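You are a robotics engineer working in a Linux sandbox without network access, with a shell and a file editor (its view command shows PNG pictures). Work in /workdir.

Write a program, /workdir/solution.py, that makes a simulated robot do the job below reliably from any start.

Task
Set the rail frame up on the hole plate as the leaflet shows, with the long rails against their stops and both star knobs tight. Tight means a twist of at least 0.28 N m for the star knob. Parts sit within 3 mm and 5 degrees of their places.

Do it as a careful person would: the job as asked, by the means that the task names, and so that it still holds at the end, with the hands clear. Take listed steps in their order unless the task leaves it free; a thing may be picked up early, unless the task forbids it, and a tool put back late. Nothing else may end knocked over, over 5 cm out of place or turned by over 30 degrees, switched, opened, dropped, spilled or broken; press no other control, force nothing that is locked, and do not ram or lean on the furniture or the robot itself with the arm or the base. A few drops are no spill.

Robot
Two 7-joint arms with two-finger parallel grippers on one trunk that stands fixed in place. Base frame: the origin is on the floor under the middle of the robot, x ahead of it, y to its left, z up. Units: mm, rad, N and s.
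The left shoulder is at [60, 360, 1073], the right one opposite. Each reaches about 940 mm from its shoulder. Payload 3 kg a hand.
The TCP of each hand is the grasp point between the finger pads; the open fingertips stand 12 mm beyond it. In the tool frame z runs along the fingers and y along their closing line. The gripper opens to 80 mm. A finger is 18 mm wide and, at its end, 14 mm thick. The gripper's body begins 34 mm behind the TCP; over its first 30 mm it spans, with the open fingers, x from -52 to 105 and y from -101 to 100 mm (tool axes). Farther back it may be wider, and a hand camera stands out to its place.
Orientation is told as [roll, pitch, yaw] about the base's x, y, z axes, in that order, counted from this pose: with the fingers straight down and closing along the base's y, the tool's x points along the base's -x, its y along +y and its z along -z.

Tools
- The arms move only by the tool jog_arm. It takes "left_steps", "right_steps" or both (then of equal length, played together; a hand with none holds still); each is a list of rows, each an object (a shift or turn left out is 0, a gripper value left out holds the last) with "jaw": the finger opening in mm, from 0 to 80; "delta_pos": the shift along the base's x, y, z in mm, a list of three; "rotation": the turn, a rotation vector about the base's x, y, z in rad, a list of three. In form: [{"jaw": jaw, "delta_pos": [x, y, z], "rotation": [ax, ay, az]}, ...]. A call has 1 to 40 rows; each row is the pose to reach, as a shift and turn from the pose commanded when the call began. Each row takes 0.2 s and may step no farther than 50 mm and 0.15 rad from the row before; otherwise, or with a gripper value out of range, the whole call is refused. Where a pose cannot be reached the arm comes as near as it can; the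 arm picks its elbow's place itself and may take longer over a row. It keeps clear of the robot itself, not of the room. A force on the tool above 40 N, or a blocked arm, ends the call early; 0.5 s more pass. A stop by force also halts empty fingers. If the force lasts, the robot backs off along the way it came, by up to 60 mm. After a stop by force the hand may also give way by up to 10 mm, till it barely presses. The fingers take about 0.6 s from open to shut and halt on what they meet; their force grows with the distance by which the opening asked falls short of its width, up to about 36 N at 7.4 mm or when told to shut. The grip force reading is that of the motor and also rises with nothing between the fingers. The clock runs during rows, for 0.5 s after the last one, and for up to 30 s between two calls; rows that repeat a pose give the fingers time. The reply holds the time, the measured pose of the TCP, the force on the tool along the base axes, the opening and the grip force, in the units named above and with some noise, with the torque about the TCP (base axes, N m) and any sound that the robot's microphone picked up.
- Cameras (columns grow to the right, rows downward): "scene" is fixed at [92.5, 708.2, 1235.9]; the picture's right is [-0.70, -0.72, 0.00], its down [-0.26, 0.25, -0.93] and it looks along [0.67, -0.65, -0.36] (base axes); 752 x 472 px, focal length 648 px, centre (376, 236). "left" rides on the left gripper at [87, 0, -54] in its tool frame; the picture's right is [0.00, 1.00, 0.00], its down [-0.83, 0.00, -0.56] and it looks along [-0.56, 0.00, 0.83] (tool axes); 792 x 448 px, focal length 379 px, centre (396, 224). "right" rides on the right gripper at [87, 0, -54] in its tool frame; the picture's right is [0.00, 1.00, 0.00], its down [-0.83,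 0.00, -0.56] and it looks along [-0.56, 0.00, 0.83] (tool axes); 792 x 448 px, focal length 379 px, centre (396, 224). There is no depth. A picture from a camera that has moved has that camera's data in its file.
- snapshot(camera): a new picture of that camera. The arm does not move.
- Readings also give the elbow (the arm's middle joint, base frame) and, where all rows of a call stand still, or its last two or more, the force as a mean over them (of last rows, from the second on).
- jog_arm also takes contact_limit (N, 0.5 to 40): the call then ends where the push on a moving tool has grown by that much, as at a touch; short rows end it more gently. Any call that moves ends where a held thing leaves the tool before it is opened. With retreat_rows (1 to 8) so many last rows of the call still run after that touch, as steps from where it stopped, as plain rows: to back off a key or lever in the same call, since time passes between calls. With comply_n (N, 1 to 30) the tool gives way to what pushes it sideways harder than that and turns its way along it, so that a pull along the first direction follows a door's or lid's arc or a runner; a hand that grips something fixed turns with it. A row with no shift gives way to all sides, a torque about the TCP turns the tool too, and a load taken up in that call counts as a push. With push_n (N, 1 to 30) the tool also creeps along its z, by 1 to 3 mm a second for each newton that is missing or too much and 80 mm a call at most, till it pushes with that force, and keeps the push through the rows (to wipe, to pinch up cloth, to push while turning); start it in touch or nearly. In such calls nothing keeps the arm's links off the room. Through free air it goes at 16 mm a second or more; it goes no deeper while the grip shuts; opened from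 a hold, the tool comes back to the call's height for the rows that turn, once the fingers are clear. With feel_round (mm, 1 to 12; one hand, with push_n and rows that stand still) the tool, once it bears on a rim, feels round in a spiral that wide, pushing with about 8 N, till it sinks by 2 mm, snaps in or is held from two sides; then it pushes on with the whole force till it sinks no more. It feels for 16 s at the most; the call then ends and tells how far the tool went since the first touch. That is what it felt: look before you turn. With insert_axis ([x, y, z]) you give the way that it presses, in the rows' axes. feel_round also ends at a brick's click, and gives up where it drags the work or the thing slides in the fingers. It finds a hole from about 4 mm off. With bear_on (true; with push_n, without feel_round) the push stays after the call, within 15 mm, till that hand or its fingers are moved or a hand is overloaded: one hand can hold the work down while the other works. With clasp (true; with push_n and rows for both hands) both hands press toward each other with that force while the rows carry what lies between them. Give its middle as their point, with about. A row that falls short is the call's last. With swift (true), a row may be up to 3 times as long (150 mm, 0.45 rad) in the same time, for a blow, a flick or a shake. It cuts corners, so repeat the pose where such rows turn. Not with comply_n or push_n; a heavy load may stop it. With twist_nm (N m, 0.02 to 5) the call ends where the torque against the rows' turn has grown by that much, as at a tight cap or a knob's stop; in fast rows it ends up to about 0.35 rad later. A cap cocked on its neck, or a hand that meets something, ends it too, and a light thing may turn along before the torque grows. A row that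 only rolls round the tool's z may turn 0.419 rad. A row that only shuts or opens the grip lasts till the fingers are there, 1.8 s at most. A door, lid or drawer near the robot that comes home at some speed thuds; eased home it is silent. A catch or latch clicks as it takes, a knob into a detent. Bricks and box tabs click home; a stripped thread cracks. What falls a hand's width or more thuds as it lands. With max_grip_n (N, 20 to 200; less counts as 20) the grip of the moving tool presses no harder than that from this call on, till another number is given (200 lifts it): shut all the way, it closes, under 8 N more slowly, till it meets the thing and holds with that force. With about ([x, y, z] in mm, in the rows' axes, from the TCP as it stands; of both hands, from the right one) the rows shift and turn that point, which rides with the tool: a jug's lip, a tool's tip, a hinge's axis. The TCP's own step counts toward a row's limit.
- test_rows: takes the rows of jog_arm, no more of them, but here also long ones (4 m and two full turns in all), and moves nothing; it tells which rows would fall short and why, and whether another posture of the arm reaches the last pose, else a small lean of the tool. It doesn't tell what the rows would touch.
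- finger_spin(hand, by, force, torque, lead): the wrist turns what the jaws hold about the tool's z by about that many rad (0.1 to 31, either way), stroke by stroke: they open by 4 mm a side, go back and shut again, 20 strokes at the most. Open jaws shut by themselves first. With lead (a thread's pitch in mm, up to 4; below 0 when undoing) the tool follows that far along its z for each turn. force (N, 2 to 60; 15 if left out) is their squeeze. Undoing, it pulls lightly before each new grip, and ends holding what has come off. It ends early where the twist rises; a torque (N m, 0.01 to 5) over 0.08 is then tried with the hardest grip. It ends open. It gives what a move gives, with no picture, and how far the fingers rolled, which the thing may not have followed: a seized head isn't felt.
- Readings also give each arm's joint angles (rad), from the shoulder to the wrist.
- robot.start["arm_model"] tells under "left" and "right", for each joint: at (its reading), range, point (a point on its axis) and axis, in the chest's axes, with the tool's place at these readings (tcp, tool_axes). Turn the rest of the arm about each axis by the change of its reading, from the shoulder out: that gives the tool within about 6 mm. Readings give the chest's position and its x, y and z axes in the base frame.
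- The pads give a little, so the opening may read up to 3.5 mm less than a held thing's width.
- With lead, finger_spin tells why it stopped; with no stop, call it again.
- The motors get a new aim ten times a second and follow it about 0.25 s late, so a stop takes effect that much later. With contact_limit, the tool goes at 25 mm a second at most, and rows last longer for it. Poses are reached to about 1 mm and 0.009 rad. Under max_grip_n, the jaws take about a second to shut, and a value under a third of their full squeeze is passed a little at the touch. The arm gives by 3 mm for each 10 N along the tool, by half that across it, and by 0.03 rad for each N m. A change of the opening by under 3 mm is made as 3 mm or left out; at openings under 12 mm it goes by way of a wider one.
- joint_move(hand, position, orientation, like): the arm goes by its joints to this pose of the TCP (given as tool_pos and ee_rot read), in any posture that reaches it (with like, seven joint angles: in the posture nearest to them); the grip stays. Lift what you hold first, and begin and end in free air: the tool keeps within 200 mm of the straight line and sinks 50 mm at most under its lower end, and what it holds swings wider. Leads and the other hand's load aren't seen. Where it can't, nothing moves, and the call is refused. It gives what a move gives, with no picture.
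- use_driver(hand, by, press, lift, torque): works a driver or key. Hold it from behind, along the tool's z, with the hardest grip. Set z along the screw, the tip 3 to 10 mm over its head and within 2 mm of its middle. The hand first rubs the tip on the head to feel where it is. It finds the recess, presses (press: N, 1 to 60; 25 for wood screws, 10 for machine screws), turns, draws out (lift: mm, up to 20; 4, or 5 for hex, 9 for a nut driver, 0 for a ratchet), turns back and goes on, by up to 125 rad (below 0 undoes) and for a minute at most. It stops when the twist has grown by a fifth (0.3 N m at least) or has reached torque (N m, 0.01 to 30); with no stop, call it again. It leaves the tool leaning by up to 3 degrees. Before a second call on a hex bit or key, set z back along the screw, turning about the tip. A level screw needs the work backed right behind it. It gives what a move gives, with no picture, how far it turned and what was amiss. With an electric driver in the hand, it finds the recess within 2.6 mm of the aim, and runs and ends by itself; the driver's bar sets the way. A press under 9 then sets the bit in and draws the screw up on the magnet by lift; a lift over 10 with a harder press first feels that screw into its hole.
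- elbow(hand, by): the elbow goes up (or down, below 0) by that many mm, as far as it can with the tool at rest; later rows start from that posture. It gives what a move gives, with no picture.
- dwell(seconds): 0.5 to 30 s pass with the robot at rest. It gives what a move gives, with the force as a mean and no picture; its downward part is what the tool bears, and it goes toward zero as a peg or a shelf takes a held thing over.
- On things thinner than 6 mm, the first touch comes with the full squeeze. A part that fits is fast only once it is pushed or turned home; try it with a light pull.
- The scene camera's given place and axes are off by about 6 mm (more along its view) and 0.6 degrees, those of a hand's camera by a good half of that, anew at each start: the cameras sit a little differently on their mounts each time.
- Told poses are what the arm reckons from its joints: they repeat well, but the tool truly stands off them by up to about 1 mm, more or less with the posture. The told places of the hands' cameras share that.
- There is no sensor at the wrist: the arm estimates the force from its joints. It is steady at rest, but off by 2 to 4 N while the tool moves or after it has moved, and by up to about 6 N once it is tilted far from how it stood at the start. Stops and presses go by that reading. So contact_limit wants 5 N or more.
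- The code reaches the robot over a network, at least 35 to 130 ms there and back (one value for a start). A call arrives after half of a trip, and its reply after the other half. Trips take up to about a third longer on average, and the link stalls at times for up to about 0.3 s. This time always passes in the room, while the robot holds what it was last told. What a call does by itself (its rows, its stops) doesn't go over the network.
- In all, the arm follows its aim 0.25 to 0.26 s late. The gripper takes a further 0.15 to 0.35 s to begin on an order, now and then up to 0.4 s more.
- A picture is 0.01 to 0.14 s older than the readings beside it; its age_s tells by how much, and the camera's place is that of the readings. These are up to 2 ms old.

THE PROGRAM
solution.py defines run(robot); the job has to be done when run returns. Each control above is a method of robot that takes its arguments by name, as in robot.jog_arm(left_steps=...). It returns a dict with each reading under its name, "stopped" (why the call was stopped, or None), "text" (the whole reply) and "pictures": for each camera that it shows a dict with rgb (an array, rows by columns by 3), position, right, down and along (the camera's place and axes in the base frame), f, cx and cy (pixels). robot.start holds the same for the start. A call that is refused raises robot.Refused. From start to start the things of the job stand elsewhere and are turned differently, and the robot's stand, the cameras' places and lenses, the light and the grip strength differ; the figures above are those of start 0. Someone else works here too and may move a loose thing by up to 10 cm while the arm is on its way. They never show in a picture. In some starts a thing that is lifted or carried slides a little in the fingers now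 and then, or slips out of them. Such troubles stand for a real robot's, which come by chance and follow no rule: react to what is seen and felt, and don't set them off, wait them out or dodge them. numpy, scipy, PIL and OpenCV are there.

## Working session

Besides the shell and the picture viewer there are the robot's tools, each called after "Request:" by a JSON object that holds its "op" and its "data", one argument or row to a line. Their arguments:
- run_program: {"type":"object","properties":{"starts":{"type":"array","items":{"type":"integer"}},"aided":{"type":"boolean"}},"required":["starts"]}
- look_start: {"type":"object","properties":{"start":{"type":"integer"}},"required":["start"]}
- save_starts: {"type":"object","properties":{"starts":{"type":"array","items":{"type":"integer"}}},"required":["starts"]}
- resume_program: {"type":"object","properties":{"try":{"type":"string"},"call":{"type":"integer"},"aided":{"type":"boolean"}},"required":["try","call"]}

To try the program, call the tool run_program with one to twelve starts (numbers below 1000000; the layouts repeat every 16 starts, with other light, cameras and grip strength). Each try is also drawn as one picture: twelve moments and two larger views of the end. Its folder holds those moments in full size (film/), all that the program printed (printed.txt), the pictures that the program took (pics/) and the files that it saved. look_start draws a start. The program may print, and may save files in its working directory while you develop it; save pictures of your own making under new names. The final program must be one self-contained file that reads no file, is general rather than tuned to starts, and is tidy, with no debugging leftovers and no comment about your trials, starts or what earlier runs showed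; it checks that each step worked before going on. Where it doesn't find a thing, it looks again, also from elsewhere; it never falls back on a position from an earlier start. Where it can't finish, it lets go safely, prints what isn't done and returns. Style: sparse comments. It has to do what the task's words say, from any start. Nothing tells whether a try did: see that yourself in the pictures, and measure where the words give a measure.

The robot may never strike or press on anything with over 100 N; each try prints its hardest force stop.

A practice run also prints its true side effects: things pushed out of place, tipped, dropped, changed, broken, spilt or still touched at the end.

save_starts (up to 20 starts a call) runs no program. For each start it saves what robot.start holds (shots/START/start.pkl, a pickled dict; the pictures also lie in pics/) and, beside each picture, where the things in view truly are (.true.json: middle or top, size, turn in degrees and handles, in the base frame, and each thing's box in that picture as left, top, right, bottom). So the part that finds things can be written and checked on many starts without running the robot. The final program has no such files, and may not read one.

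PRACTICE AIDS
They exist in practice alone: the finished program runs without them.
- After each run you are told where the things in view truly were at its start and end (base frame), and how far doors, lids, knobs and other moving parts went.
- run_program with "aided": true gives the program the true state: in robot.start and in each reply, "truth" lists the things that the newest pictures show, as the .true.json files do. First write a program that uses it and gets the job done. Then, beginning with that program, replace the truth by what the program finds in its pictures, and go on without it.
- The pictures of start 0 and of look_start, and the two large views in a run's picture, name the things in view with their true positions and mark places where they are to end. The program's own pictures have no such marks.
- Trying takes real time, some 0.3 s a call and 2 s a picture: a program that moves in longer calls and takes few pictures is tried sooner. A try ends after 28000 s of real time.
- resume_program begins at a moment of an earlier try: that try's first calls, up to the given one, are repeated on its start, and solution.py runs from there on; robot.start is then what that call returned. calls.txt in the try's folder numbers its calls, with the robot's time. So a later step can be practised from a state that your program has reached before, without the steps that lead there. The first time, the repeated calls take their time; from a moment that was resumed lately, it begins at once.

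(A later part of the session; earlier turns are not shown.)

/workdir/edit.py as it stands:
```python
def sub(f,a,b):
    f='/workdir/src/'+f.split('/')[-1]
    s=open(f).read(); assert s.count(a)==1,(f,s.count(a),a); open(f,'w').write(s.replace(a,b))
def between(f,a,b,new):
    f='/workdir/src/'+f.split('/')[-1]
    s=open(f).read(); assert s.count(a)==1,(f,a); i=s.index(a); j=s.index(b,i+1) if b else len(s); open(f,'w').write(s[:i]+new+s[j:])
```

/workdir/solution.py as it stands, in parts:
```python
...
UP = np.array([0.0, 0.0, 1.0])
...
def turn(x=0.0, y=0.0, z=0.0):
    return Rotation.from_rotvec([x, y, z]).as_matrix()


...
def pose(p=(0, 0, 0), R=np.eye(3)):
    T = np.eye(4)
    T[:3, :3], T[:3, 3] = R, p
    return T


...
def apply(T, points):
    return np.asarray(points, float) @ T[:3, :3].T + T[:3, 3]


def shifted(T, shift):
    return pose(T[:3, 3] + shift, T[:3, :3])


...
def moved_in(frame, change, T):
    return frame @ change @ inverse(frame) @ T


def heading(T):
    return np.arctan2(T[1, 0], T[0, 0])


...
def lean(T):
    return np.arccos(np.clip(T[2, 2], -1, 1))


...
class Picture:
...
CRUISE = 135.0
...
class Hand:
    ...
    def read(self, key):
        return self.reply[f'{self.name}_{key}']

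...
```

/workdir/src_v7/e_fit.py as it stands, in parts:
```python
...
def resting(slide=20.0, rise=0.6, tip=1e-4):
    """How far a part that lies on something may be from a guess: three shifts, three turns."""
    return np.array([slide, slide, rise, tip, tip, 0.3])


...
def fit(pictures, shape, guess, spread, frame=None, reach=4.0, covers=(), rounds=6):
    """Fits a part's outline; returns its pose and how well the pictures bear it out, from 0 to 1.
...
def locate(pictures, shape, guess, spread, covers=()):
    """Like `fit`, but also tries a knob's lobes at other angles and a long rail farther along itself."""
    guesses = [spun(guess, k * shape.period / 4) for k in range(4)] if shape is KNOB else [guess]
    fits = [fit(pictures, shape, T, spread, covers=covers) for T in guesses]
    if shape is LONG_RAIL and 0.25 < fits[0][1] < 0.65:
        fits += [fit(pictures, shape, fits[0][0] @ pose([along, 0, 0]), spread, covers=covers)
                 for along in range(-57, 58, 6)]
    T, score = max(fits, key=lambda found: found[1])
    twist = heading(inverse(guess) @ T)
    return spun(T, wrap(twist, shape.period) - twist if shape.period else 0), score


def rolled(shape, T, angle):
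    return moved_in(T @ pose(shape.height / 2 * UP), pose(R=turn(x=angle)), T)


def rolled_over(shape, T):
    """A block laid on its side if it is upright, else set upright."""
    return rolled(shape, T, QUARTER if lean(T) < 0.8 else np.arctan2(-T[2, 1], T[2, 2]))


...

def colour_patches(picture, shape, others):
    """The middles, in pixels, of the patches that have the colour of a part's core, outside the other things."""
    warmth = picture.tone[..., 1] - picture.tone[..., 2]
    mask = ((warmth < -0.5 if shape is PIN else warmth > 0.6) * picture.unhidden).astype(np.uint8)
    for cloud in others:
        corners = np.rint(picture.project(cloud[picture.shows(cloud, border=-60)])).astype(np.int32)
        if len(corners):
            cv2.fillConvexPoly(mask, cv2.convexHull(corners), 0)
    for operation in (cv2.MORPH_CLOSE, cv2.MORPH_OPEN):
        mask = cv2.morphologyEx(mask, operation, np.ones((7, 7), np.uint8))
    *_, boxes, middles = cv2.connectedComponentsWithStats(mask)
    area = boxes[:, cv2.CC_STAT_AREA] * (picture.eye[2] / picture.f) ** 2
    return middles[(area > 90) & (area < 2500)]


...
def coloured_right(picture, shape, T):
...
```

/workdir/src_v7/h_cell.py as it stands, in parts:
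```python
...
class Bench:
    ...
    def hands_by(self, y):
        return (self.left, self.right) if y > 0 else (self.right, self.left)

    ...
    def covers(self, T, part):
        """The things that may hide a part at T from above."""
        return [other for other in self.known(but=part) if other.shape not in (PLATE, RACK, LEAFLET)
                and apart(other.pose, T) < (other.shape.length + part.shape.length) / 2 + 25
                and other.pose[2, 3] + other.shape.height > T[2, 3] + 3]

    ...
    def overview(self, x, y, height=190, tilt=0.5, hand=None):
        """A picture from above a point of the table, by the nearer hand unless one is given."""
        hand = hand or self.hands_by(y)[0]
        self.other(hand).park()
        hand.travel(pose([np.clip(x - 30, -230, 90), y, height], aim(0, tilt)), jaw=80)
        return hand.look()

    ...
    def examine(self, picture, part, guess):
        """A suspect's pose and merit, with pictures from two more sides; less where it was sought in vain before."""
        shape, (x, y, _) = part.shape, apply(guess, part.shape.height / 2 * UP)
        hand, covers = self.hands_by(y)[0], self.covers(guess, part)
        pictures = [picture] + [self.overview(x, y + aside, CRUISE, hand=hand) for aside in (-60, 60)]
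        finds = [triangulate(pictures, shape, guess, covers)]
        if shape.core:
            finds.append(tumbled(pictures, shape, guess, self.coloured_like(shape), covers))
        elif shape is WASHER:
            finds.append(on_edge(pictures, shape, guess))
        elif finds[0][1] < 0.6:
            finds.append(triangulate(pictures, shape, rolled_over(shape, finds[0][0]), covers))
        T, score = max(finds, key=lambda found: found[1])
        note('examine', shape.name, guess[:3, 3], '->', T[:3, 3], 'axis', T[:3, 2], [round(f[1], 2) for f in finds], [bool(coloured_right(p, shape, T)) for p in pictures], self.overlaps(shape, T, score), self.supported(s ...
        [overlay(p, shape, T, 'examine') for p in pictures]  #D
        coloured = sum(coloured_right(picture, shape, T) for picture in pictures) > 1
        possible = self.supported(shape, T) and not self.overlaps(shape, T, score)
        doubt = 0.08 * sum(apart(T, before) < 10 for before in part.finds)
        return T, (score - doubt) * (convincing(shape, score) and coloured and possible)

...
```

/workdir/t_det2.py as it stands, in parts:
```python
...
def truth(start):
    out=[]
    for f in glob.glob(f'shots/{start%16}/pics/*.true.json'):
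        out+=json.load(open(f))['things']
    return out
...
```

View /tmp/m.png

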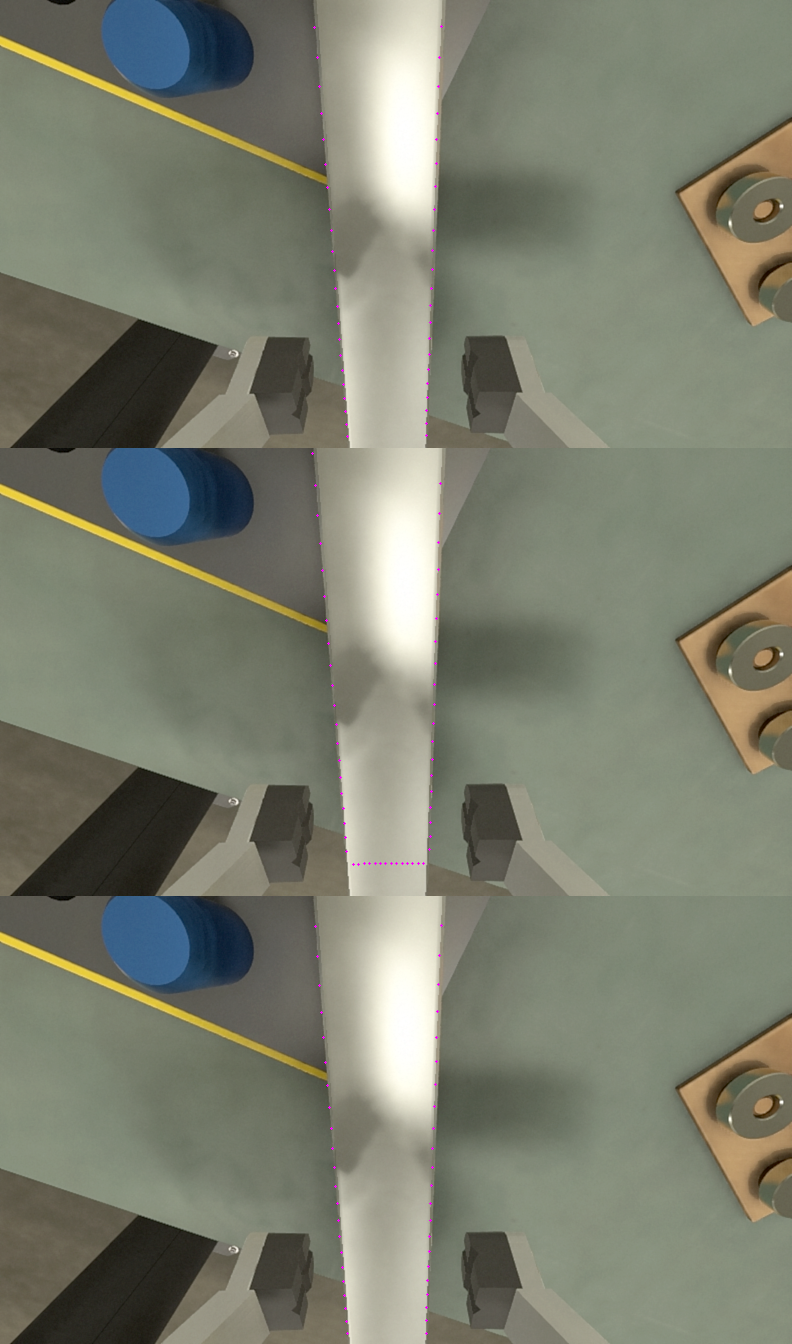

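```bash
cd /workdir && cp solution.py /tmp/old_solution.py && python - <<'E'
from edit import *
sub('src/e_fit.py', """        fits += [fit(pictures, shape, fits[0][0] @ pose([along, 0, 0]), spread, covers=covers)
                 for along in range(-57, 58, 6)]
""", """        slid = (fits[0][0] @ pose([along, 0, 0]) for along in range(-57, 58, 6))
        others = [fit(pictures, shape, T, spread, covers=covers) for T in slid]
        fits += [found for found in others if found[1] > fits[0][1] + 0.12]
""")
between('src/e_fit.py', "def rolled(shape, T, angle):", "def colour_patches", '''def rolled(T, y, z, angle):
    """A pose rolled about the line that runs along the part at (y, z)."""
    return moved_in(T @ pose([0, y, z]), pose(R=turn(x=angle)), T)


def triangulate(pictures, shape, guess, covers):
    """A stray part's pose from several pictures; the first gave the guess, at an unsure height and lean."""
    def best_of(guesses):
        return max((fit(pictures, shape, T, free, covers=covers) for T in guesses), key=lambda found: found[1])

    sight = (pictures[0].eye - guess[:3, 3]) / (pictures[0].eye[2] - guess[2, 3])
    middle, free = pose(apply(guess, shape.height / 2 * UP)), resting(6.0, 4.0, 0.15)
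    steep = min(0.3, 30 / shape.length)
    guesses = [shifted(guess, rise * sight) for rise in (0, 6, -6, 12, -12, 19)]
    guesses += [moved_in(middle, pose(rise * sight, turn(steep * np.cos(a), steep * np.sin(a))), guess)
                for rise in (-3, 7) for a in np.arange(6) * np.pi / 3]
    T, score = best_of(guesses + [rolled(guess, 0, shape.height / 2, roll) for roll in (-0.4, 0.4, -0.75, 0.75)])
    if isinstance(shape, Block) and score < 0.7:
        # One long edge may have matched, with the rest of the block rolled the wrong way round it.
        edges = itertools.product((-shape.width / 2, shape.width / 2), (0, shape.height))
        T = best_of(rolled(T, y, z, roll) for y, z in edges for roll in np.arange(-1.8, 1.9, 0.2))[0]
        T = rolled(T, 0, shape.height / 2, np.pi * (T[2, 2] < -0.3))
    T, score = locate(pictures, shape, T, free, covers)
    if lean(T) < 0.12:
        level, merit = locate(pictures, shape, pose(T[:3, 3], turn(z=heading(T))), resting(3.0, 3.0), covers)
        if merit > score - 0.04:
            return level, merit
    return T, score


''')
sub('src/h_cell.py', """        elif finds[0][1] < 0.6:
            finds.append(triangulate(pictures, shape, rolled_over(shape, finds[0][0]), covers))
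""", "")
sub('src/h_cell.py', """        hand, covers = self.hands_by(y)[0], self.covers(guess, part)
        pictures = [picture] + [self.overview(x, y + aside, CRUISE, hand=hand) for aside in (-60, 60)]
""", """        hand, covers, height = self.hands_by(y)[0], self.covers(guess, part), max(CRUISE, 0.68 * shape.length)
        pictures = [picture] + [self.overview(x, y + aside, height, hand=hand) for aside in (-60, 60)]
""")
E
./build.sh; cat > t_roll.py <<'E'
import re, sys, pickle, importlib.util, numpy as np, os, time
os.makedirs('/tmp/w', exist_ok=True); os.chdir('/tmp/w')
def load(n, p):
    sp = importlib.util.spec_from_file_location(n, p); m = importlib.util.module_from_spec(sp); sp.loader.exec_module(m); return m
old, new = load('old', '/tmp/old_solution.py'), load('new', '/workdir/solution.py')
def pic(m, d):
    p = m.Picture(d['raw'], d['jaw']); p.camera, p.tool = d['camera'], d['tool']; p.eye = p.camera[:3, 3]; return p
for run in sys.argv[1:]:
    L = open(f'/workdir/runs/{run}/log.txt').read().split('\n'); n = 99; truth = []
    for i, l in enumerate(L):
        if l.startswith('DROP'): truth, n = [], 0
        if re.match(r'(grip|nudge|STATE)', l): n = 99
        m = re.match(r' *TRUTH (long|short|clamp).*\[(.*)\] (\S+) tilt (\S+)', l)
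        if m: truth.append((m[1], np.array(m[2].split(), float), m[4]))
        m = re.match(r'examine (long|short|clamp)', l)
        if m and n < 7:
            try: ds = [pickle.load(open(f'/workdir/runs/{run}/{x.strip()}.pkl', 'rb')) for x in L[i + 1:i + 4]]
            except Exception: continue
            n += 1; out = []; kind = m[1]
            for m in (old, new):
                shape = {s.name: s for s in m.KIT}[ds[0]['shape']]
                ps = [pic(m, d) for d in ds]; t = time.process_time()
                T, sc = m.triangulate(ps, shape, ds[0]['T'], [])
                if m is old and sc < 0.6: T, sc = max((T, sc), m.triangulate(ps, shape, m.rolled_over(shape, T), []), key=lambda f: f[1])
                mid = m.apply(T, shape.height / 2 * m.UP)
                e, tilt = min(((np.linalg.norm(mid - c), tl) for k, c, tl in truth if k == kind), default=(-1, 0))
                out.append(f"err {e:5.1f} lean {np.degrees(m.lean(T)):3.0f} sc {sc:.2f} c{sum(m.coloured_right(p, shape, T) for p in ps)} {time.process_time() - t:.0f}s")
                if m is old and sc > 0.7: break
            if len(out) > 1: print(run[-3:], kind, n, 'tilt', tilt, ' OLD', out[0], ' NEW', out[1], flush=True)
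E
export OMP_NUM_THREADS=1; (timeout 570 python t_roll.py 039_start254 039_start258 039_start252 039_start255 039_start256 039_start257 039_start259 039_start253 > /tmp/a.txt 2>&1 &) ; timeout 570 python t_roll.py 024_start24{0,1,2,3,4,5,6,7,8,9} 024_start25{0,1} 021_start2{20,22,25,26,27,28,29,30,31,32} 019_start2{08,09,12,14,15,17,18,19,23} > /tmp/b.txt 2>&1; sleep 8; cat /tmp/a.txt /tmp/b.txt
```

```text
254 short 1 tilt 0  OLD err 168.8 lean  80 sc 0.30 c3 1s  NEW err 181.1 lean  22 sc 0.23 c2 3s
254 short 2 tilt 19  OLD err  81.2 lean  95 sc 0.28 c3 1s  NEW err  81.2 lean  95 sc 0.28 c3 3s
254 short 3 tilt 0  OLD err 159.2 lean  61 sc 0.32 c2 1s  NEW err 162.8 lean  73 sc 0.36 c2 3s
254 short 4 tilt 0  OLD err 213.4 lean  92 sc 0.23 c3 1s  NEW err 185.5 lean   0 sc 0.18 c3 3s
254 short 5 tilt 19  OLD err  73.4 lean  89 sc 0.26 c3 1s  NEW err  61.9 lean   0 sc 0.31 c3 3s
254 short 6 tilt 19  OLD err 130.1 lean 102 sc 0.28 c3 2s  NEW err 131.1 lean  13 sc 0.34 c3 3s
254 short 7 tilt 19  OLD err 154.4 lean  88 sc 0.31 c2 1s  NEW err 160.2 lean  92 sc 0.29 c2 3s
254 long 1 tilt 30  OLD err  42.8 lean   0 sc 0.44 c3 3s  NEW err  64.4 lean  25 sc 0.55 c3 3s
254 long 2 tilt 30  OLD err  52.8 lean   0 sc 0.45 c3 3s  NEW err  53.5 lean  25 sc 0.56 c3 3s
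254 long 3 tilt 30  OLD err  69.6 lean   9 sc 0.54 c3 2s  NEW err  69.6 lean   9 sc 0.53 c3 3s
254 long 4 tilt 30  OLD err  24.5 lean  11 sc 0.49 c3 2s  NEW err  24.2 lean  11 sc 0.49 c3 3s
254 long 5 tilt 30  OLD err  83.1 lean  12 sc 0.44 c3 2s  NEW err  98.4 lean   0 sc 0.44 c3 4s
254 long 6 tilt 30  OLD err  22.8 lean  13 sc 0.51 c3 3s  NEW err  22.6 lean  13 sc 0.51 c3 3s
254 long 7 tilt 30  OLD err  41.9 lean  93 sc 0.43 c3 2s  NEW err  52.5 lean  75 sc 0.43 c3 3s
258 long 1 tilt 0  OLD err 177.2 lean  97 sc 0.31 c1 2s  NEW err 176.6 lean  81 sc 0.32 c1 3s
258 long 2 tilt 0  OLD err 182.0 lean   0 sc 0.22 c1 1s  NEW err 175.9 lean  81 sc 0.33 c1 3s
258 long 3 tilt 0  OLD err 177.4 lean 101 sc 0.30 c1 2s  NEW err 177.9 lean  11 sc 0.34 c2 3s
258 long 4 tilt 0  OLD err 332.9 lean  16 sc 0.37 c1 2s  NEW err 319.3 lean  17 sc 0.35 c1 3s
258 long 5 tilt 0  OLD err 313.5 lean 106 sc 0.35 c1 2s  NEW err 313.8 lean  19 sc 0.32 c1 3s
258 long 6 tilt 0  OLD err 330.4 lean  16 sc 0.36 c1 2s  NEW err 319.5 lean  17 sc 0.30 c0 3s
258 long 7 tilt 0  OLD err 182.2 lean 102 sc 0.39 c1 3s  NEW err 211.2 lean  14 sc 0.30 c3 3s
255 clamp 1 tilt 0  OLD err   1.0 lean   0 sc 0.68 c3 1s  NEW err   1.0 lean   0 sc 0.68 c3 1s
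242 long 3 tilt 90  OLD err 124.3 lean  91 sc 0.24 c3 1s  NEW err 125.2 lean  17 sc 0.23 c1 3s
242 long 4 tilt 90  OLD err 148.7 lean  94 sc 0.33 c1 2s  NEW err 130.4 lean  94 sc 0.32 c1 3s
242 long 5 tilt 90  OLD err   0.6 lean  89 sc 0.69 c3 1s  NEW err   0.6 lean  89 sc 0.69 c3 3s
242 long 6 tilt 90  OLD err 132.0 lean  96 sc 0.30 c0 2s  NEW err 119.7 lean  10 sc 0.22 c3 3s
242 long 7 tilt 90  OLD err  38.5 lean   0 sc 0.38 c1 3s  NEW err  29.5 lean  69 sc 0.36 c2 3s
244 long 1 tilt 88  OLD err  38.9 lean  13 sc 0.31 c0 3s  NEW err  85.0 lean  35 sc 0.15 c0 3s
244 long 2 tilt 88  OLD err   2.9 lean  95 sc 0.67 c3 1s  NEW err   1.4 lean  88 sc 0.78 c3 3s
247 long 3 tilt 90  OLD err  50.0 lean 103 sc 0.45 c0 3s  NEW err  50.2 lean  13 sc 0.42 c0 3s
247 long 6 tilt 90  OLD err  87.7 lean 175 sc 0.20 c1 1s  NEW err  83.7 lean  33 sc 0.18 c1 3s
227 short 3 tilt 90  OLD err 138.7 lean   0 sc 0.38 c3 1s  NEW err 138.7 lean   0 sc 0.38 c3 3s
227 short 4 tilt 90  OLD err 117.4 lean  92 sc 0.35 c3 1s  NEW err 149.9 lean  12 sc 0.28 c1 3s
227 short 5 tilt 90  OLD err 114.3 lean  92 sc 0.35 c3 1s  NEW err 147.3 lean  12 sc 0.26 c2 3s
227 short 6 tilt 90  OLD err 108.3 lean  91 sc 0.36 c3 1s  NEW err 143.0 lean  12 sc 0.27 c1 3s
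227 short 7 tilt 90  OLD err 118.8 lean 109 sc 0.39 c3 1s  NEW err 115.7 lean   0 sc 0.36 c2 3s
230 clamp 1 tilt 0  OLD err  42.3 lean 104 sc 0.29 c3 1s  NEW err  45.3 lean  11 sc 0.20 c3 3s
230 clamp 2 tilt 0  OLD err  42.2 lean  97 sc 0.31 c2 1s  NEW err  42.2 lean  97 sc 0.31 c2 3s
230 clamp 3 tilt 0  OLD err  45.3 lean 104 sc 0.28 c3 1s  NEW err  47.3 lean  10 sc 0.18 c3 3s
209 long 1 tilt 0  OLD err 132.3 lean   4 sc 0.35 c3 2s  NEW err 187.2 lean   3 sc 0.32 c3 4s
209 long 2 tilt 0  OLD err 170.8 lean 160 sc 0.36 c3 2s  NEW err 185.4 lean  95 sc 0.37 c0 4s
209 long 3 tilt 0  OLD err 260.3 lean  69 sc 0.17 c3 1s  NEW err 258.3 lean  43 sc 0.13 c1 3s
209 long 4 tilt 0  OLD err 488.9 lean 139 sc 0.18 c2 1s  NEW err 499.5 lean  22 sc 0.19 c2 3s
209 long 5 tilt 0  OLD err 492.5 lean 141 sc 0.17 c2 1s  NEW err 503.6 lean  22 sc 0.19 c2 3s
209 long 6 tilt 0  OLD err 585.8 lean   8 sc 0.19 c3 1s  NEW err 586.6 lean  72 sc 0.23 c0 3s
209 long 7 tilt 0  OLD err 697.6 lean   4 sc 0.26 c3 2s  NEW err 744.9 lean   7 sc 0.31 c1 3s
214 short 1 tilt 0  OLD err 409.7 lean   0 sc 0.37 c3 2s  NEW err 409.7 lean   0 sc 0.37 c3 3s
214 short 2 tilt 41  OLD err   0.9 lean  39 sc 0.65 c3 2s  NEW err   4.5 lean  59 sc 0.53 c3 3s
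214 short 3 tilt 0  OLD err 282.8 lean  93 sc 0.34 c1 2s  NEW err 287.0 lean  10 sc 0.30 c3 3s
214 short 4 tilt 41  OLD err 302.1 lean   0 sc 0.32 c3 2s  NEW err 302.0 lean   0 sc 0.32 c3 3s
214 short 5 tilt 0  OLD err 390.8 lean 100 sc 0.32 c2 2s  NEW err 373.4 lean  93 sc 0.31 c1 3s
214 short 6 tilt 41  OLD err 236.7 lean   0 sc 0.32 c3 2s  NEW err 236.8 lean   0 sc 0.32 c3 3s
214 short 7 tilt 41  OLD err 325.8 lean   0 sc 0.37 c3 2s  NEW err 325.8 lean   0 sc 0.37 c3 3s
218 clamp 1 tilt 0  OLD err   1.8 lean   0 sc 0.58 c3 2s  NEW err   1.8 lean   0 sc 0.58 c3 3s
219 short 1 tilt 94  OLD err 261.5 lean   0 sc 0.36 c3 2s  NEW err 261.5 lean   0 sc 0.36 c3 3s
219 short 2 tilt 94  OLD err 121.9 lean   0 sc 0.33 c3 2s  NEW err 121.9 lean   0 sc 0.33 c3 3s
219 short 3 tilt 94  OLD err 213.6 lean   0 sc 0.31 c3 2s  NEW err 213.6 lean   0 sc 0.31 c3 3s
219 short 5 tilt 94  OLD err 288.3 lean   0 sc 0.30 c3 1s  NEW err 290.1 lean 101 sc 0.33 c3 3s
219 short 6 tilt 94  OLD err 336.1 lean  58 sc 0.26 c3 1s  NEW err 308.3 lean  79 sc 0.25 c2 3s
219 short 7 tilt 94  OLD err 163.3 lean   0 sc 0.37 c3 1s  NEW err 163.3 lean   0 sc 0.37 c3 3s
219 long 1 tilt 90  OLD err   1.1 lean  94 sc 0.68 c3 1s  NEW err   1.1 lean  94 sc 0.68 c3 3s
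```

```bash
cd /workdir && ls && diff -r src src_v7 | head -120
```

```text
base.py
build.sh
dev.py
e1.py
e2.py
edit.py
endsheet.py
ev.sh
final_v7.py
geo.py
lg.sh
lint.py
log.txt
mkres.sh
montage.py
pics
runs
sheet.py
shots
solution.py
src
src_v1
src_v2
src_v3
src_v4
src_v5
src_v6
src_v7
start0
t_b.py
t_bias.py
t_cal.py
t_carry.py
t_case.py
t_det.py
t_det2.py
t_dim.py
t_drag.py
t_drops.py
t_edge.py
t_hand.py
t_held.py
t_held2.py
t_ik.py
t_leaf.py
t_leaf2.py
t_list.py
t_long.py
t_map.py
t_mc.py
t_mc2.py
t_meet.py
t_moved.py
t_mv.py
t_off.py
t_onside.py
t_patch.py
t_plan.py
t_plan2.py
t_plan3.py
t_plate.py
t_rack.py
t_roll.py
t_shape.py
t_shape2.py
t_side.py
t_slips.py
t_survey.py
t_tip.py
t_tumb.py
t_wash.py
t_why.py
tmp
diff -r src/e_fit.py src_v7/e_fit.py
86,88c86,87
<         slid = (fits[0][0] @ pose([along, 0, 0]) for along in range(-57, 58, 6))
<         others = [fit(pictures, shape, T, spread, covers=covers) for T in slid]
<         fits += [found for found in others if found[1] > fits[0][1] + 0.12]
---
>         fits += [fit(pictures, shape, fits[0][0] @ pose([along, 0, 0]), spread, covers=covers)
>                  for along in range(-57, 58, 6)]
94,96c93,99
< def rolled(T, y, z, angle):
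<     """A pose rolled about the line that runs along the part at (y, z)."""
<     return moved_in(T @ pose([0, y, z]), pose(R=turn(x=angle)), T)
---
> def rolled(shape, T, angle):
>     return moved_in(T @ pose(shape.height / 2 * UP), pose(R=turn(x=angle)), T)
> 
> 
> def rolled_over(shape, T):
>     """A block laid on its side if it is upright, else set upright."""
>     return rolled(shape, T, QUARTER if lean(T) < 0.8 else np.arctan2(-T[2, 1], T[2, 2]))
101,103d103
<     def best_of(guesses):
<         return max((fit(pictures, shape, T, free, covers=covers) for T in guesses), key=lambda found: found[1])
< 
110,115c110,111
<     T, score = best_of(guesses + [rolled(guess, 0, shape.height / 2, roll) for roll in (-0.4, 0.4, -0.75, 0.75)])
<     if isinstance(shape, Block) and score < 0.7:
<         # One long edge may have matched, with the rest of the block rolled the wrong way round it.
<         edges = itertools.product((-shape.width / 2, shape.width / 2), (0, shape.height))
<         T = best_of(rolled(T, y, z, roll) for y, z in edges for roll in np.arange(-1.8, 1.9, 0.2))[0]
<         T = rolled(T, 0, shape.height / 2, np.pi * (T[2, 2] < -0.3))
---
>     guesses += [rolled(shape, guess, roll) for roll in (-0.4, 0.4, -0.75, 0.75)]
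>     T = max((fit(pictures, shape, T, free, covers=covers) for T in guesses), key=lambda found: found[1])[0]
diff -r src/h_cell.py src_v7/h_cell.py
175,176c175,176
<         hand, covers, height = self.hands_by(y)[0], self.covers(guess, part), max(CRUISE, 0.68 * shape.length)
<         pictures = [picture] + [self.overview(x, y + aside, height, hand=hand) for aside in (-60, 60)]
---
>         hand, covers = self.hands_by(y)[0], self.covers(guess, part)
>         pictures = [picture] + [self.overview(x, y + aside, CRUISE, hand=hand) for aside in (-60, 60)]
181a182,183
>         elif finds[0][1] < 0.6:
>             finds.append(triangulate(pictures, shape, rolled_over(shape, finds[0][0]), covers))
Only in src: y_u.py
```

```bash
cd /workdir && cp final_v7.py solution.py && wc -l solution.py && cat build.sh && cat lint.py | head -40 && sed -n 1,140p src/e_fit.py
```

```text
1852 solution.py
#!/bin/bash
# build.sh [runfile] : development build; build.sh final : the program without debugging lines
cd /workdir/src
if [ "$1" = final ]; then cat [a-w]_*.py z_run.py | grep -v '#D$' > ../solution.py
else cat [a-w]_*.py x_debug.py ${1:-z_run.py} > ../solution.py; fi
python -m pyflakes ../solution.py 2>/dev/null; python -c "compile(open('../solution.py').read(),'s','exec')"
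import ast,builtins,collections,sys
src=open('solution.py').read();t=ast.parse(src)
loads=collections.Counter()
for n in ast.walk(t):
    if isinstance(n,ast.Name) and isinstance(n.ctx,ast.Load): loads[n.id]+=1
    if isinstance(n,ast.Attribute) and isinstance(n.ctx,ast.Load): loads[n.attr]+=1
defined=set(dir(builtins))
for n in ast.walk(t):
    if isinstance(n,(ast.FunctionDef,ast.ClassDef)):
        defined.add(n.name)
        if not loads[n.name] and not n.name.startswith('__') and n.name!='run': print('unused def',n.name)
    if isinstance(n,ast.Attribute) and isinstance(n.ctx,ast.Store) and not loads[n.attr]: print('unused attr',n.attr,n.lineno)
    if isinstance(n,ast.Name) and isinstance(n.ctx,ast.Store):
        defined.add(n.id)
        if not loads[n.id] and n.id!='_': print('unused name',n.id,n.lineno)
    if isinstance(n,ast.arg): defined.add(n.arg)
    if isinstance(n,ast.ExceptHandler) and n.name: defined.add(n.name)
    if isinstance(n,(ast.Import,ast.ImportFrom)):
        for a in n.names:
            defined.add(a.asname or a.name)
            if not loads[a.asname or a.name]: print('unused import',a.name)
for n in ast.walk(t):
    if isinstance(n,ast.Name) and n.id not in defined: print('UNDEFINED',n.id,n.lineno)
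    if isinstance(n,ast.FunctionDef):
        l={m.id for m in ast.walk(n) if isinstance(m,ast.Name) and isinstance(m.ctx,ast.Load)}
        for m in ast.walk(n):
            if isinstance(m,ast.Name) and isinstance(m.ctx,ast.Store) and m.id not in l and m.id!='_': print('local unused',n.name,m.id,m.lineno)
        for a in n.args.args:
            if a.arg not in l and a.arg!='self': print('arg unused',n.name,a.arg)
L=src.split('\n')
for i,l in enumerate(L):
    if len(l)>120: print('long',i+1)
    if l!=l.rstrip(): print('trailing',i+1)
    if i>2 and not l and not L[i-1] and not L[i-2] and i<len(L)-1: print('blank3',i+1)
    if l.startswith(('def ','class ')) and (L[i-1] or L[i-2]) and not L[i-2].startswith('# ---'): print('spacing',i+1)
    if l.startswith('# ---') and (L[i-1] or L[i-2]): print('spacing',i+1)
# ---------------------------------------------------------------- finding parts

def resting(slide=20.0, rise=0.6, tip=1e-4):
    """How far a part that lies on something may be from a guess: three shifts, three turns."""
    return np.array([slide, slide, rise, tip, tip, 0.3])


def convincing(shape, score):
    """A long rail's sides match anywhere along it, so it needs a score that its ends must share in."""
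    return score > (0.58 if shape is LONG_RAIL else 0.42 if isinstance(shape, Block) else 0.35)


def seen_edges(picture, shape, T, covers=()):
    """A part's visible edge points, with their normals in the picture, pixels to a mm and sides."""
    shape, T = as_seen(shape, T)
    rows = shape.outline(apply(inverse(T), picture.eye))
    points = apply(T, rows[:, :3])
    step = picture.project(points + rows[:, 3:6] @ T[:3, :3].T) - picture.project(points)
    scale = picture.f / np.maximum((points - picture.eye) @ picture.camera[:3, 2], 1)
    keep = picture.shows(points) & (np.linalg.norm(step, axis=1) > 0.2 * scale)
    if shape in PEGS and T[2, 3] < -17 and lean(T) < 0.3:
        keep &= rows[:, 2] >= 20
    for cover in covers:
        back = inverse(cover.pose)
        keep &= ~cover.shape.hides(apply(back, points), apply(back, picture.eye))
    return points[keep], unit(step[keep]) @ [[0, 1], [-1, 0]], scale[keep], rows[keep, 6]


def nearest_edges(picture, uv, normals, reach):
    """For each point, the offset in pixels to the likeliest edge within reach, and its clearness."""
    def strength(tensor, offsets):
        values = sample(tensor, uv[:, None] + normals[:, None] * offsets[..., None])
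        return edge_strength(values, normals[:, :1], normals[:, 1:])

    shares = np.linspace(-1, 1, 41)
    profile = strength(picture.tensor, reach[:, None] * shares)
    inner = profile[:, 1:-1]
    clear = picture.clearness(inner) * ((inner >= profile[:, :-2]) & (inner > profile[:, 2:]))
    best = (clear * np.sqrt(inner) * np.exp(-1.2 * shares[1:-1] ** 2)).argmax(1)
    offset = shares[best + 1] * reach
    for _ in range(2):
        fan = offset[:, None] + np.linspace(-1.5, 1.5, 7)
        mass = strength(picture.linear, fan) ** 3 + 1e-9
        offset = (fan * mass).sum(1) / mass.sum(1)
    return offset, clear[np.arange(len(uv)), best]


def fit(pictures, shape, guess, spread, frame=None, reach=4.0, covers=(), rounds=6):
    """Fits a part's outline; returns its pose and how well the pictures bear it out, from 0 to 1.

    `spread` says how freely it may shift along and turn about the axes of `frame`.
    """
    frame = pose(guess[:3, 3]) if frame is None else frame
    x, T = np.zeros(6), guess
    for span in np.geomspace(reach, 0.8, 6)[::6 // rounds]:
        found = []
        for picture in pictures:
            points, normals, scale, sides = seen_edges(picture, shape, T, covers)
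            if len(points) < 12:
                continue
            uv, width = picture.project(points), np.maximum(span * scale, 2.5)
            push = np.stack([10 * ((picture.project(points + 0.1 * axis) - uv) * normals).sum(1)
                             for axis in frame[:3, :3].T], 1)
            slope = np.c_[push, np.cross(apply(inverse(frame), points), push)]
            found.append((slope, *nearest_edges(picture, uv, normals, width), width, sides))
        if not found:
            return guess, 0.0
        slope, offset, clear, width, sides = map(np.concatenate, zip(*found))
        step = np.zeros(6)
        for soft in (1.0, 0.5, 0.3, 0.25, 0.25):
            weight = 0.3 * clear / (1 + ((offset - slope @ step) / (soft * width)) ** 2) ** 2
            normal = slope.T @ (slope * weight[:, None]) + np.diag(spread ** -2.0)
            step = np.linalg.solve(normal, slope.T @ (weight * offset) - x / spread ** 2)
        x = x + step
        T = moved_in(frame, pose(x[:3], turn(*x[3:])), guess)
    support = clear * np.exp(-((offset - slope @ step) / (0.5 * width)) ** 2)
    weakest = min([support[sides == k].mean() for k in range(5) if (sides == k).sum() > 7] + [support.mean()])
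    return T, 0.6 * support.mean() + 0.4 * weakest


def locate(pictures, shape, guess, spread, covers=()):
    """Like `fit`, but also tries a knob's lobes at other angles and a long rail farther along itself."""
    guesses = [spun(guess, k * shape.period / 4) for k in range(4)] if shape is KNOB else [guess]
    fits = [fit(pictures, shape, T, spread, covers=covers) for T in guesses]
    if shape is LONG_RAIL and 0.25 < fits[0][1] < 0.65:
        slid = (fits[0][0] @ pose([along, 0, 0]) for along in range(-57, 58, 6))
        others = [fit(pictures, shape, T, spread, covers=covers) for T in slid]
        fits += [found for found in others if found[1] > fits[0][1] + 0.12]
    T, score = max(fits, key=lambda found: found[1])
    twist = heading(inverse(guess) @ T)
    return spun(T, wrap(twist, shape.period) - twist if shape.period else 0), score


def rolled(T, y, z, angle):
    """A pose rolled about the line that runs along the part at (y, z)."""
    return moved_in(T @ pose([0, y, z]), pose(R=turn(x=angle)), T)


def triangulate(pictures, shape, guess, covers):
    """A stray part's pose from several pictures; the first gave the guess, at an unsure height and lean."""
    def best_of(guesses):
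        return max((fit(pictures, shape, T, free, covers=covers) for T in guesses), key=lambda found: found[1])

    sight = (pictures[0].eye - guess[:3, 3]) / (pictures[0].eye[2] - guess[2, 3])
    middle, free = pose(apply(guess, shape.height / 2 * UP)), resting(6.0, 4.0, 0.15)
    steep = min(0.3, 30 / shape.length)
    guesses = [shifted(guess, rise * sight) for rise in (0, 6, -6, 12, -12, 19)]
    guesses += [moved_in(middle, pose(rise * sight, turn(steep * np.cos(a), steep * np.sin(a))), guess)
                for rise in (-3, 7) for a in np.arange(6) * np.pi / 3]
    T, score = best_of(guesses + [rolled(guess, 0, shape.height / 2, roll) for roll in (-0.4, 0.4, -0.75, 0.75)])
    if isinstance(shape, Block) and score < 0.7:
        # One long edge may have matched, with the rest of the block rolled the wrong way round it.
        edges = itertools.product((-shape.width / 2, shape.width / 2), (0, shape.height))
        T = best_of(rolled(T, y, z, roll) for y, z in edges for roll in np.arange(-1.8, 1.9, 0.2))[0]
        T = rolled(T, 0, shape.height / 2, np.pi * (T[2, 2] < -0.3))
    T, score = locate(pictures, shape, T, free, covers)
    if lean(T) < 0.12:
        level, merit = locate(pictures, shape, pose(T[:3, 3], turn(z=heading(T))), resting(3.0, 3.0), covers)
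        if merit > score - 0.04:
            return level, merit
    return T, score


def colour_patches(picture, shape, others):
    """The middles, in pixels, of the patches that have the colour of a part's core, outside the other things."""
    warmth = picture.tone[..., 1] - picture.tone[..., 2]
    mask = ((warmth < -0.5 if shape is PIN else warmth > 0.6) * picture.unhidden).astype(np.uint8)
    for cloud in others:
        corners = np.rint(picture.project(cloud[picture.shows(cloud, border=-60)])).astype(np.int32)
        if len(corners):
            cv2.fillConvexPoly(mask, cv2.convexHull(corners), 0)
    for operation in (cv2.MORPH_CLOSE, cv2.MORPH_OPEN):
        mask = cv2.morphologyEx(mask, operation, np.ones((7, 7), np.uint8))
    *_, boxes, middles = cv2.connectedComponentsWithStats(mask)
    area = boxes[:, cv2.CC_STAT_AREA] * (picture.eye[2] / picture.f) ** 2
    return middles[(area > 90) & (area < 2500)]


def tumbled(pictures, shape, guess, others, covers):
    """A turned part's pose, whichever way it points, from the patch of colour that it shows near a guess."""
```

```bash
cd /workdir && sed -n 1,260p src/h_cell.py
```

```text
# ---------------------------------------------------------------- knowing where things are

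KIT = {LONG_RAIL: 2, SHORT_RAIL: 2, BAR: 2, WASHER: 2, PIN: 6, POST: 1, KNOB: 2, RACK: 1}
STORED_AT = {PIN: TABLE + 6, POST: TABLE + 6, BAR: TABLE + 10, WASHER: TABLE + 10}
STUDS = [pose([0, 75, 0]), pose([0, -75, 0])]
YELLOW_EDGE = box_points([-128, -200, TABLE], [-122, 200, 0], 10)


def stored(shape):
    return pose(STORED_AT.get(shape, TABLE) * UP)


class Bench:
    """The two hands, and what they have seen and felt of the things on the table."""

    def __init__(self, robot):
        self.robot = robot  #D
        self.hands = self.left, self.right = Hand(robot, 'left'), Hand(robot, 'right')
        self.parts = [Part(shape) for shape, count in KIT.items() for _ in range(count)]
        self.leaflet = Part(LEAFLET)
        self.fixtures = [self.leaflet, Part(PLATE, pose(TABLE * UP))] + [Part(STUD, T) for T in STUDS]
        self.felt = np.zeros((0, 3))

    def other(self, hand):
        return self.left if hand is self.right else self.right

    def hands_by(self, y):
        return (self.left, self.right) if y > 0 else (self.right, self.left)

    def known(self, but=None):
        return [part for part in self.fixtures + self.parts if part.pose is not None and part is not but]

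    def obstacles(self, part):
        clouds = [apply(other.pose, other.shape.cloud) for other in self.known(but=part)]
        return np.vstack(clouds + [self.felt])

    def cloud(self, T, part):
        """Points on everything near a pose, with a part reckoned to be at that pose."""
        points = self.obstacles(part)
        near = np.linalg.norm(points[:, :2] - T[:2, 3], axis=1) < max(170, part.shape.length / 2 + 50)
        return np.vstack([points[near], apply(T, part.shape.cloud)])

    def covers(self, T, part):
        """The things that may hide a part at T from above."""
        return [other for other in self.known(but=part) if other.shape not in (PLATE, RACK, LEAFLET)
                and apart(other.pose, T) < (other.shape.length + part.shape.length) / 2 + 25
                and other.pose[2, 3] + other.shape.height > T[2, 3] + 3]

    def overlaps(self, shape, T, score=0.0):
        """Whether a part at T would be inside the table or a thing; a clear sight overrules other loose kinds."""
        firm = (other for other in self.known() if score < 0.78 or other.shape is shape
                or other.place is not None or other in self.fixtures)
        return any(map(Part(shape, T).clashes, firm)) or apply(T, shape.cloud)[:, 2].min() < TABLE - 5

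    def supported(self, shape, T):
        """Whether a part at T would rest on the table, its low tray or a known thing."""
        points = apply(T, shape.cloud)
        return points[:, 2].min() < TABLE + 16 or any(
            other.shape.depth(apply(inverse(other.pose), points)).max() > -5 for other in self.known())

    def room(self, part, T):
        """The gap that a part would leave at T to the other things that reach its height."""
        around, own = np.split(self.cloud(T, part), [-len(part.shape.cloud)])
        level = own[:, 2].min() + (21 if part.shape in PEGS and lean(T) < 0.3 else 1)
        axes = unit(T[:2, np.argsort(np.abs(T[2, :3]))[:2]].T).T
        around, own = around[around[:, 2] > level, :2] @ axes, own[:, :2] @ axes
        return np.maximum(own.min(0) - around, around - own.max(0)).max(1).min(initial=50)

    def open_above(self, part, tool):
        """Whether the shut fingertips come straight down to a pose without meeting anything but this part."""
        tips = apply(tool, box_points([-9, -14, 12], [9, 14, 12], 6))
        column = np.vstack([tips + height * UP for height in (0, 8, 16, 24)])
        return all(other.shape.depth(apply(inverse(other.pose), column)).max() < -0.5 for other in self.known(but=part))

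    def find_plate(self):
        left, right = self.left, self.right
        left.move(pose([470, 470, 1030], aim(np.pi, 0)))
        for x, y, z in ((560, -110, 1060), (600, -20, 1100), (520, -200, 1080), (620, 60, 1060)):
            right.move(pose([x, y, z], aim(np.pi, 0)))
            plate = find_plate(right.look())
            if plate is not None:
                left.plate, right.plate = plate, plate
                return
        raise Trouble('the hole plate was not found')

    def calibrate(self, hand):
        side, pictures = hand.side, []
        views = ((-90, 190, np.pi, 0), (-60, 135, np.pi - 0.7, -0.15), (-60, 150, 1.6, 0),
                 (-20, 160, 0.6, 0.15), (0, 160, -0.2, 0.45), (10, 110, -0.2, 0.35))
        for y in (110, 70):
            for x, z, yaw, tilt in views:
                hand.move(pose([x, side * y, z], aim(side * yaw, tilt)))
                pictures.append(hand.look())
            mount, plate, miss = calibrate(pictures, np.eye(4))
            if miss < 0.5:
                hand.mount, hand.plate = mount, hand.plate @ plate
                note('CAL', hand.name, mount.round(5).tolist(), hand.plate[:3, 3].round(2).tolist(), round(heading(hand.plate), 5), round(miss, 2))  #D
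                return
        raise Trouble(f'the {hand.name} camera could not be calibrated on the plate')

    def overview(self, x, y, height=190, tilt=0.5, hand=None):
        """A picture from above a point of the table, by the nearer hand unless one is given."""
        hand = hand or self.hands_by(y)[0]
        self.other(hand).park()
        hand.travel(pose([np.clip(x - 30, -230, 90), y, height], aim(0, tilt)), jaw=80)
        return hand.look()

    def spot(self, pictures, but=None):
        """Gives the parts whose places are not known yet those that the pictures show, the surest first."""
        def missing(shape):
            return [part for part in self.parts if part.shape is shape and part.pose is None and part.lost is None]

        finds = [(shape, *find) for shape in KIT if shape is not but and missing(shape) for picture in pictures
                 for find in sightings(picture, shape, [stored(shape)], resting())]
        for shape, T, score in sorted(finds, key=lambda find: (find[0] is RACK) - find[2]):
            if shape is RACK and sum(part.shape in PEGS and apart(part.pose, T) < 85 for part in self.known()) < 5:
                continue
            if missing(shape) and score > 0.45 and convincing(shape, score) and not self.overlaps(shape, T):
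                missing(shape)[0].pose = T
                note('spot', shape.name, T[:3, 3], round(score, 2))  #D

    def survey(self):
        self.find_plate()
        pictures = []
        for hand in (self.right, self.left):
            self.other(hand).park()
            self.calibrate(hand)
            for y in (-30, 60, -120):
                if self.leaflet.pose is None:
                    self.leaflet.pose = find_leaflet(self.overview(40, y, tilt=0.8, hand=hand))
                    note('leaflet', self.leaflet.pose is not None and self.leaflet.pose[:3, 3])  #D
            pictures += [self.overview(x, y * hand.side) for x, y in ((60, 350), (-80, 350), (-170, 190))]
        self.spot(pictures)
        for x, y in ((-150, 470), (0, 470), (0, 230), (-170, 0), (0, -230), (0, -470), (-150, -470)):
            if any(part.pose is None for part in self.parts):
                self.spot([self.overview(x, y)])

    def refind(self, picture, part):
        """Measures a part anew; false if the picture does not show it where it was."""
        T, score = locate([picture], part.shape, part.pose, resting(), self.covers(part.pose, part))
        found = convincing(part.shape, score) and (score > 0.55 or coloured_right(picture, part.shape, T))
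        note('refind', part.shape.name, T[:3, 3], T[:3, 3] - part.pose[:3, 3], round(score, 2), found)  #D
        if score < 0.55: overlay(picture, part.shape, T, 'refind')  #D
        if found:
            part.pose = T
        return found

    def coloured_like(self, shape):
        """Points on the known things whose colour could be taken for that of a part's core."""
        kinds = (LEAFLET, PIN) if shape is PIN else (LEAFLET, POST, KNOB, BAR)
        return [apply(part.pose, part.shape.cloud) for part in self.known() if part.shape in kinds] + [YELLOW_EDGE]

    def matches(self, picture, shape, rests, spread, least):
        for T, score in sightings(picture, shape, rests, spread):
            middle = apply(T, shape.height / 2 * UP)
            sight = middle + np.linspace(-0.5, 0.5, 80)[:, None] * (picture.eye - middle)
            twin = any(part.shape is shape and shape.depth(apply(inverse(part.pose), sight)).max() > 0
                       for part in self.known())
            if score > least and not twin and not self.overlaps(shape, raised(T, 4), score):
                yield T

    def suspects(self, picture, shape, near):
        """Where a picture may show a part: as it is stored, then by its colour, then on any level."""
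        yield from self.matches(picture, shape, [stored(shape)], resting(), 0.55)
        if shape.core:
            cores = picture.on_level(colour_patches(picture, shape, self.coloured_like(shape)), 0.0)
            yield from sorted((pose(core - shape.core * UP) for core in cores), key=lambda T: apart(T, near))
        rests = [np.eye(4), shape.on_side()] if isinstance(shape, Block) else [np.eye(4)]
        stray = [raised(rest, level) for rest in rests for level in (TABLE + 2, 0, 30)]
        yield from self.matches(picture, shape, [stored(shape), *stray], resting(20.0, 5.0, 0.1), 0.33)

    def examine(self, picture, part, guess):
        """A suspect's pose and merit, with pictures from two more sides; less where it was sought in vain before."""
        shape, (x, y, _) = part.shape, apply(guess, part.shape.height / 2 * UP)
        hand, covers, height = self.hands_by(y)[0], self.covers(guess, part), max(CRUISE, 0.68 * shape.length)
        pictures = [picture] + [self.overview(x, y + aside, height, hand=hand) for aside in (-60, 60)]
        finds = [triangulate(pictures, shape, guess, covers)]
        if shape.core:
            finds.append(tumbled(pictures, shape, guess, self.coloured_like(shape), covers))
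        elif shape is WASHER:
            finds.append(on_edge(pictures, shape, guess))
        T, score = max(finds, key=lambda found: found[1])
        note('examine', shape.name, guess[:3, 3], '->', T[:3, 3], 'axis', T[:3, 2], [round(f[1], 2) for f in finds], [bool(coloured_right(p, shape, T)) for p in pictures], self.overlaps(shape, T, score), self.supported(shape, T))  #D
        [overlay(p, shape, T, 'examine') for p in pictures]  #D
        coloured = sum(coloured_right(picture, shape, T) for picture in pictures) > 1
        possible = self.supported(shape, T) and not self.overlaps(shape, T, score)
        doubt = 0.08 * sum(apart(T, before) < 10 for before in part.finds)
        return T, (score - doubt) * (convincing(shape, score) and coloured and possible)

    def review(self, picture, but):
        """Brings the places of the other loose things up to date."""
        for other in self.parts:
            if other.pose is not None and other.place is None and in_view(picture, other.shape, other.pose) > 0.95:
                if not self.refind(picture, other):
                    other.pose = None
        self.spot([picture], but)

    def search(self, part, near):
        """Looks for a part, first round the place where it was, then all over the table.

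        A weak match is taken only after more and more views have shown nothing better.
        """
        part.lose(near)
        places = itertools.product((70, -50, -170), (-470, -310, -150, 0, 150, 310, 470))
        places = [near[:2, 3], *sorted(places, key=lambda xy: np.linalg.norm(xy - near[:2, 3]))]
        tried, best, merit = [], None, 0.0
        for count, (x, y) in enumerate(places):
            wanted = (0.42 if part.shape in PEGS else 0.55 if isinstance(part.shape, Turned) else 0.65) - 0.015 * count
            picture = self.overview(x, y)
            self.review(picture, part.shape)
            fresh = (T for T in self.suspects(picture, part.shape, near) if T[0, 3] > -270
                     and sum(apart(T, before) < 12 for before in tried) < 2)
            for guess in itertools.islice(fresh, 3):
                tried.append(guess)
                best, merit = max((best, merit), self.examine(picture, part, guess), key=lambda found: found[1])
                if merit > wanted:
                    break
            if merit > wanted:
                for other in filter(Part(part.shape, best).clashes, self.known()):
                    other.pose = None
                part.pose, part.lost = best, None
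                part.finds.append(best)
                return self.spot([picture])
        raise Trouble(f'the {part.shape.name} was not found')
```

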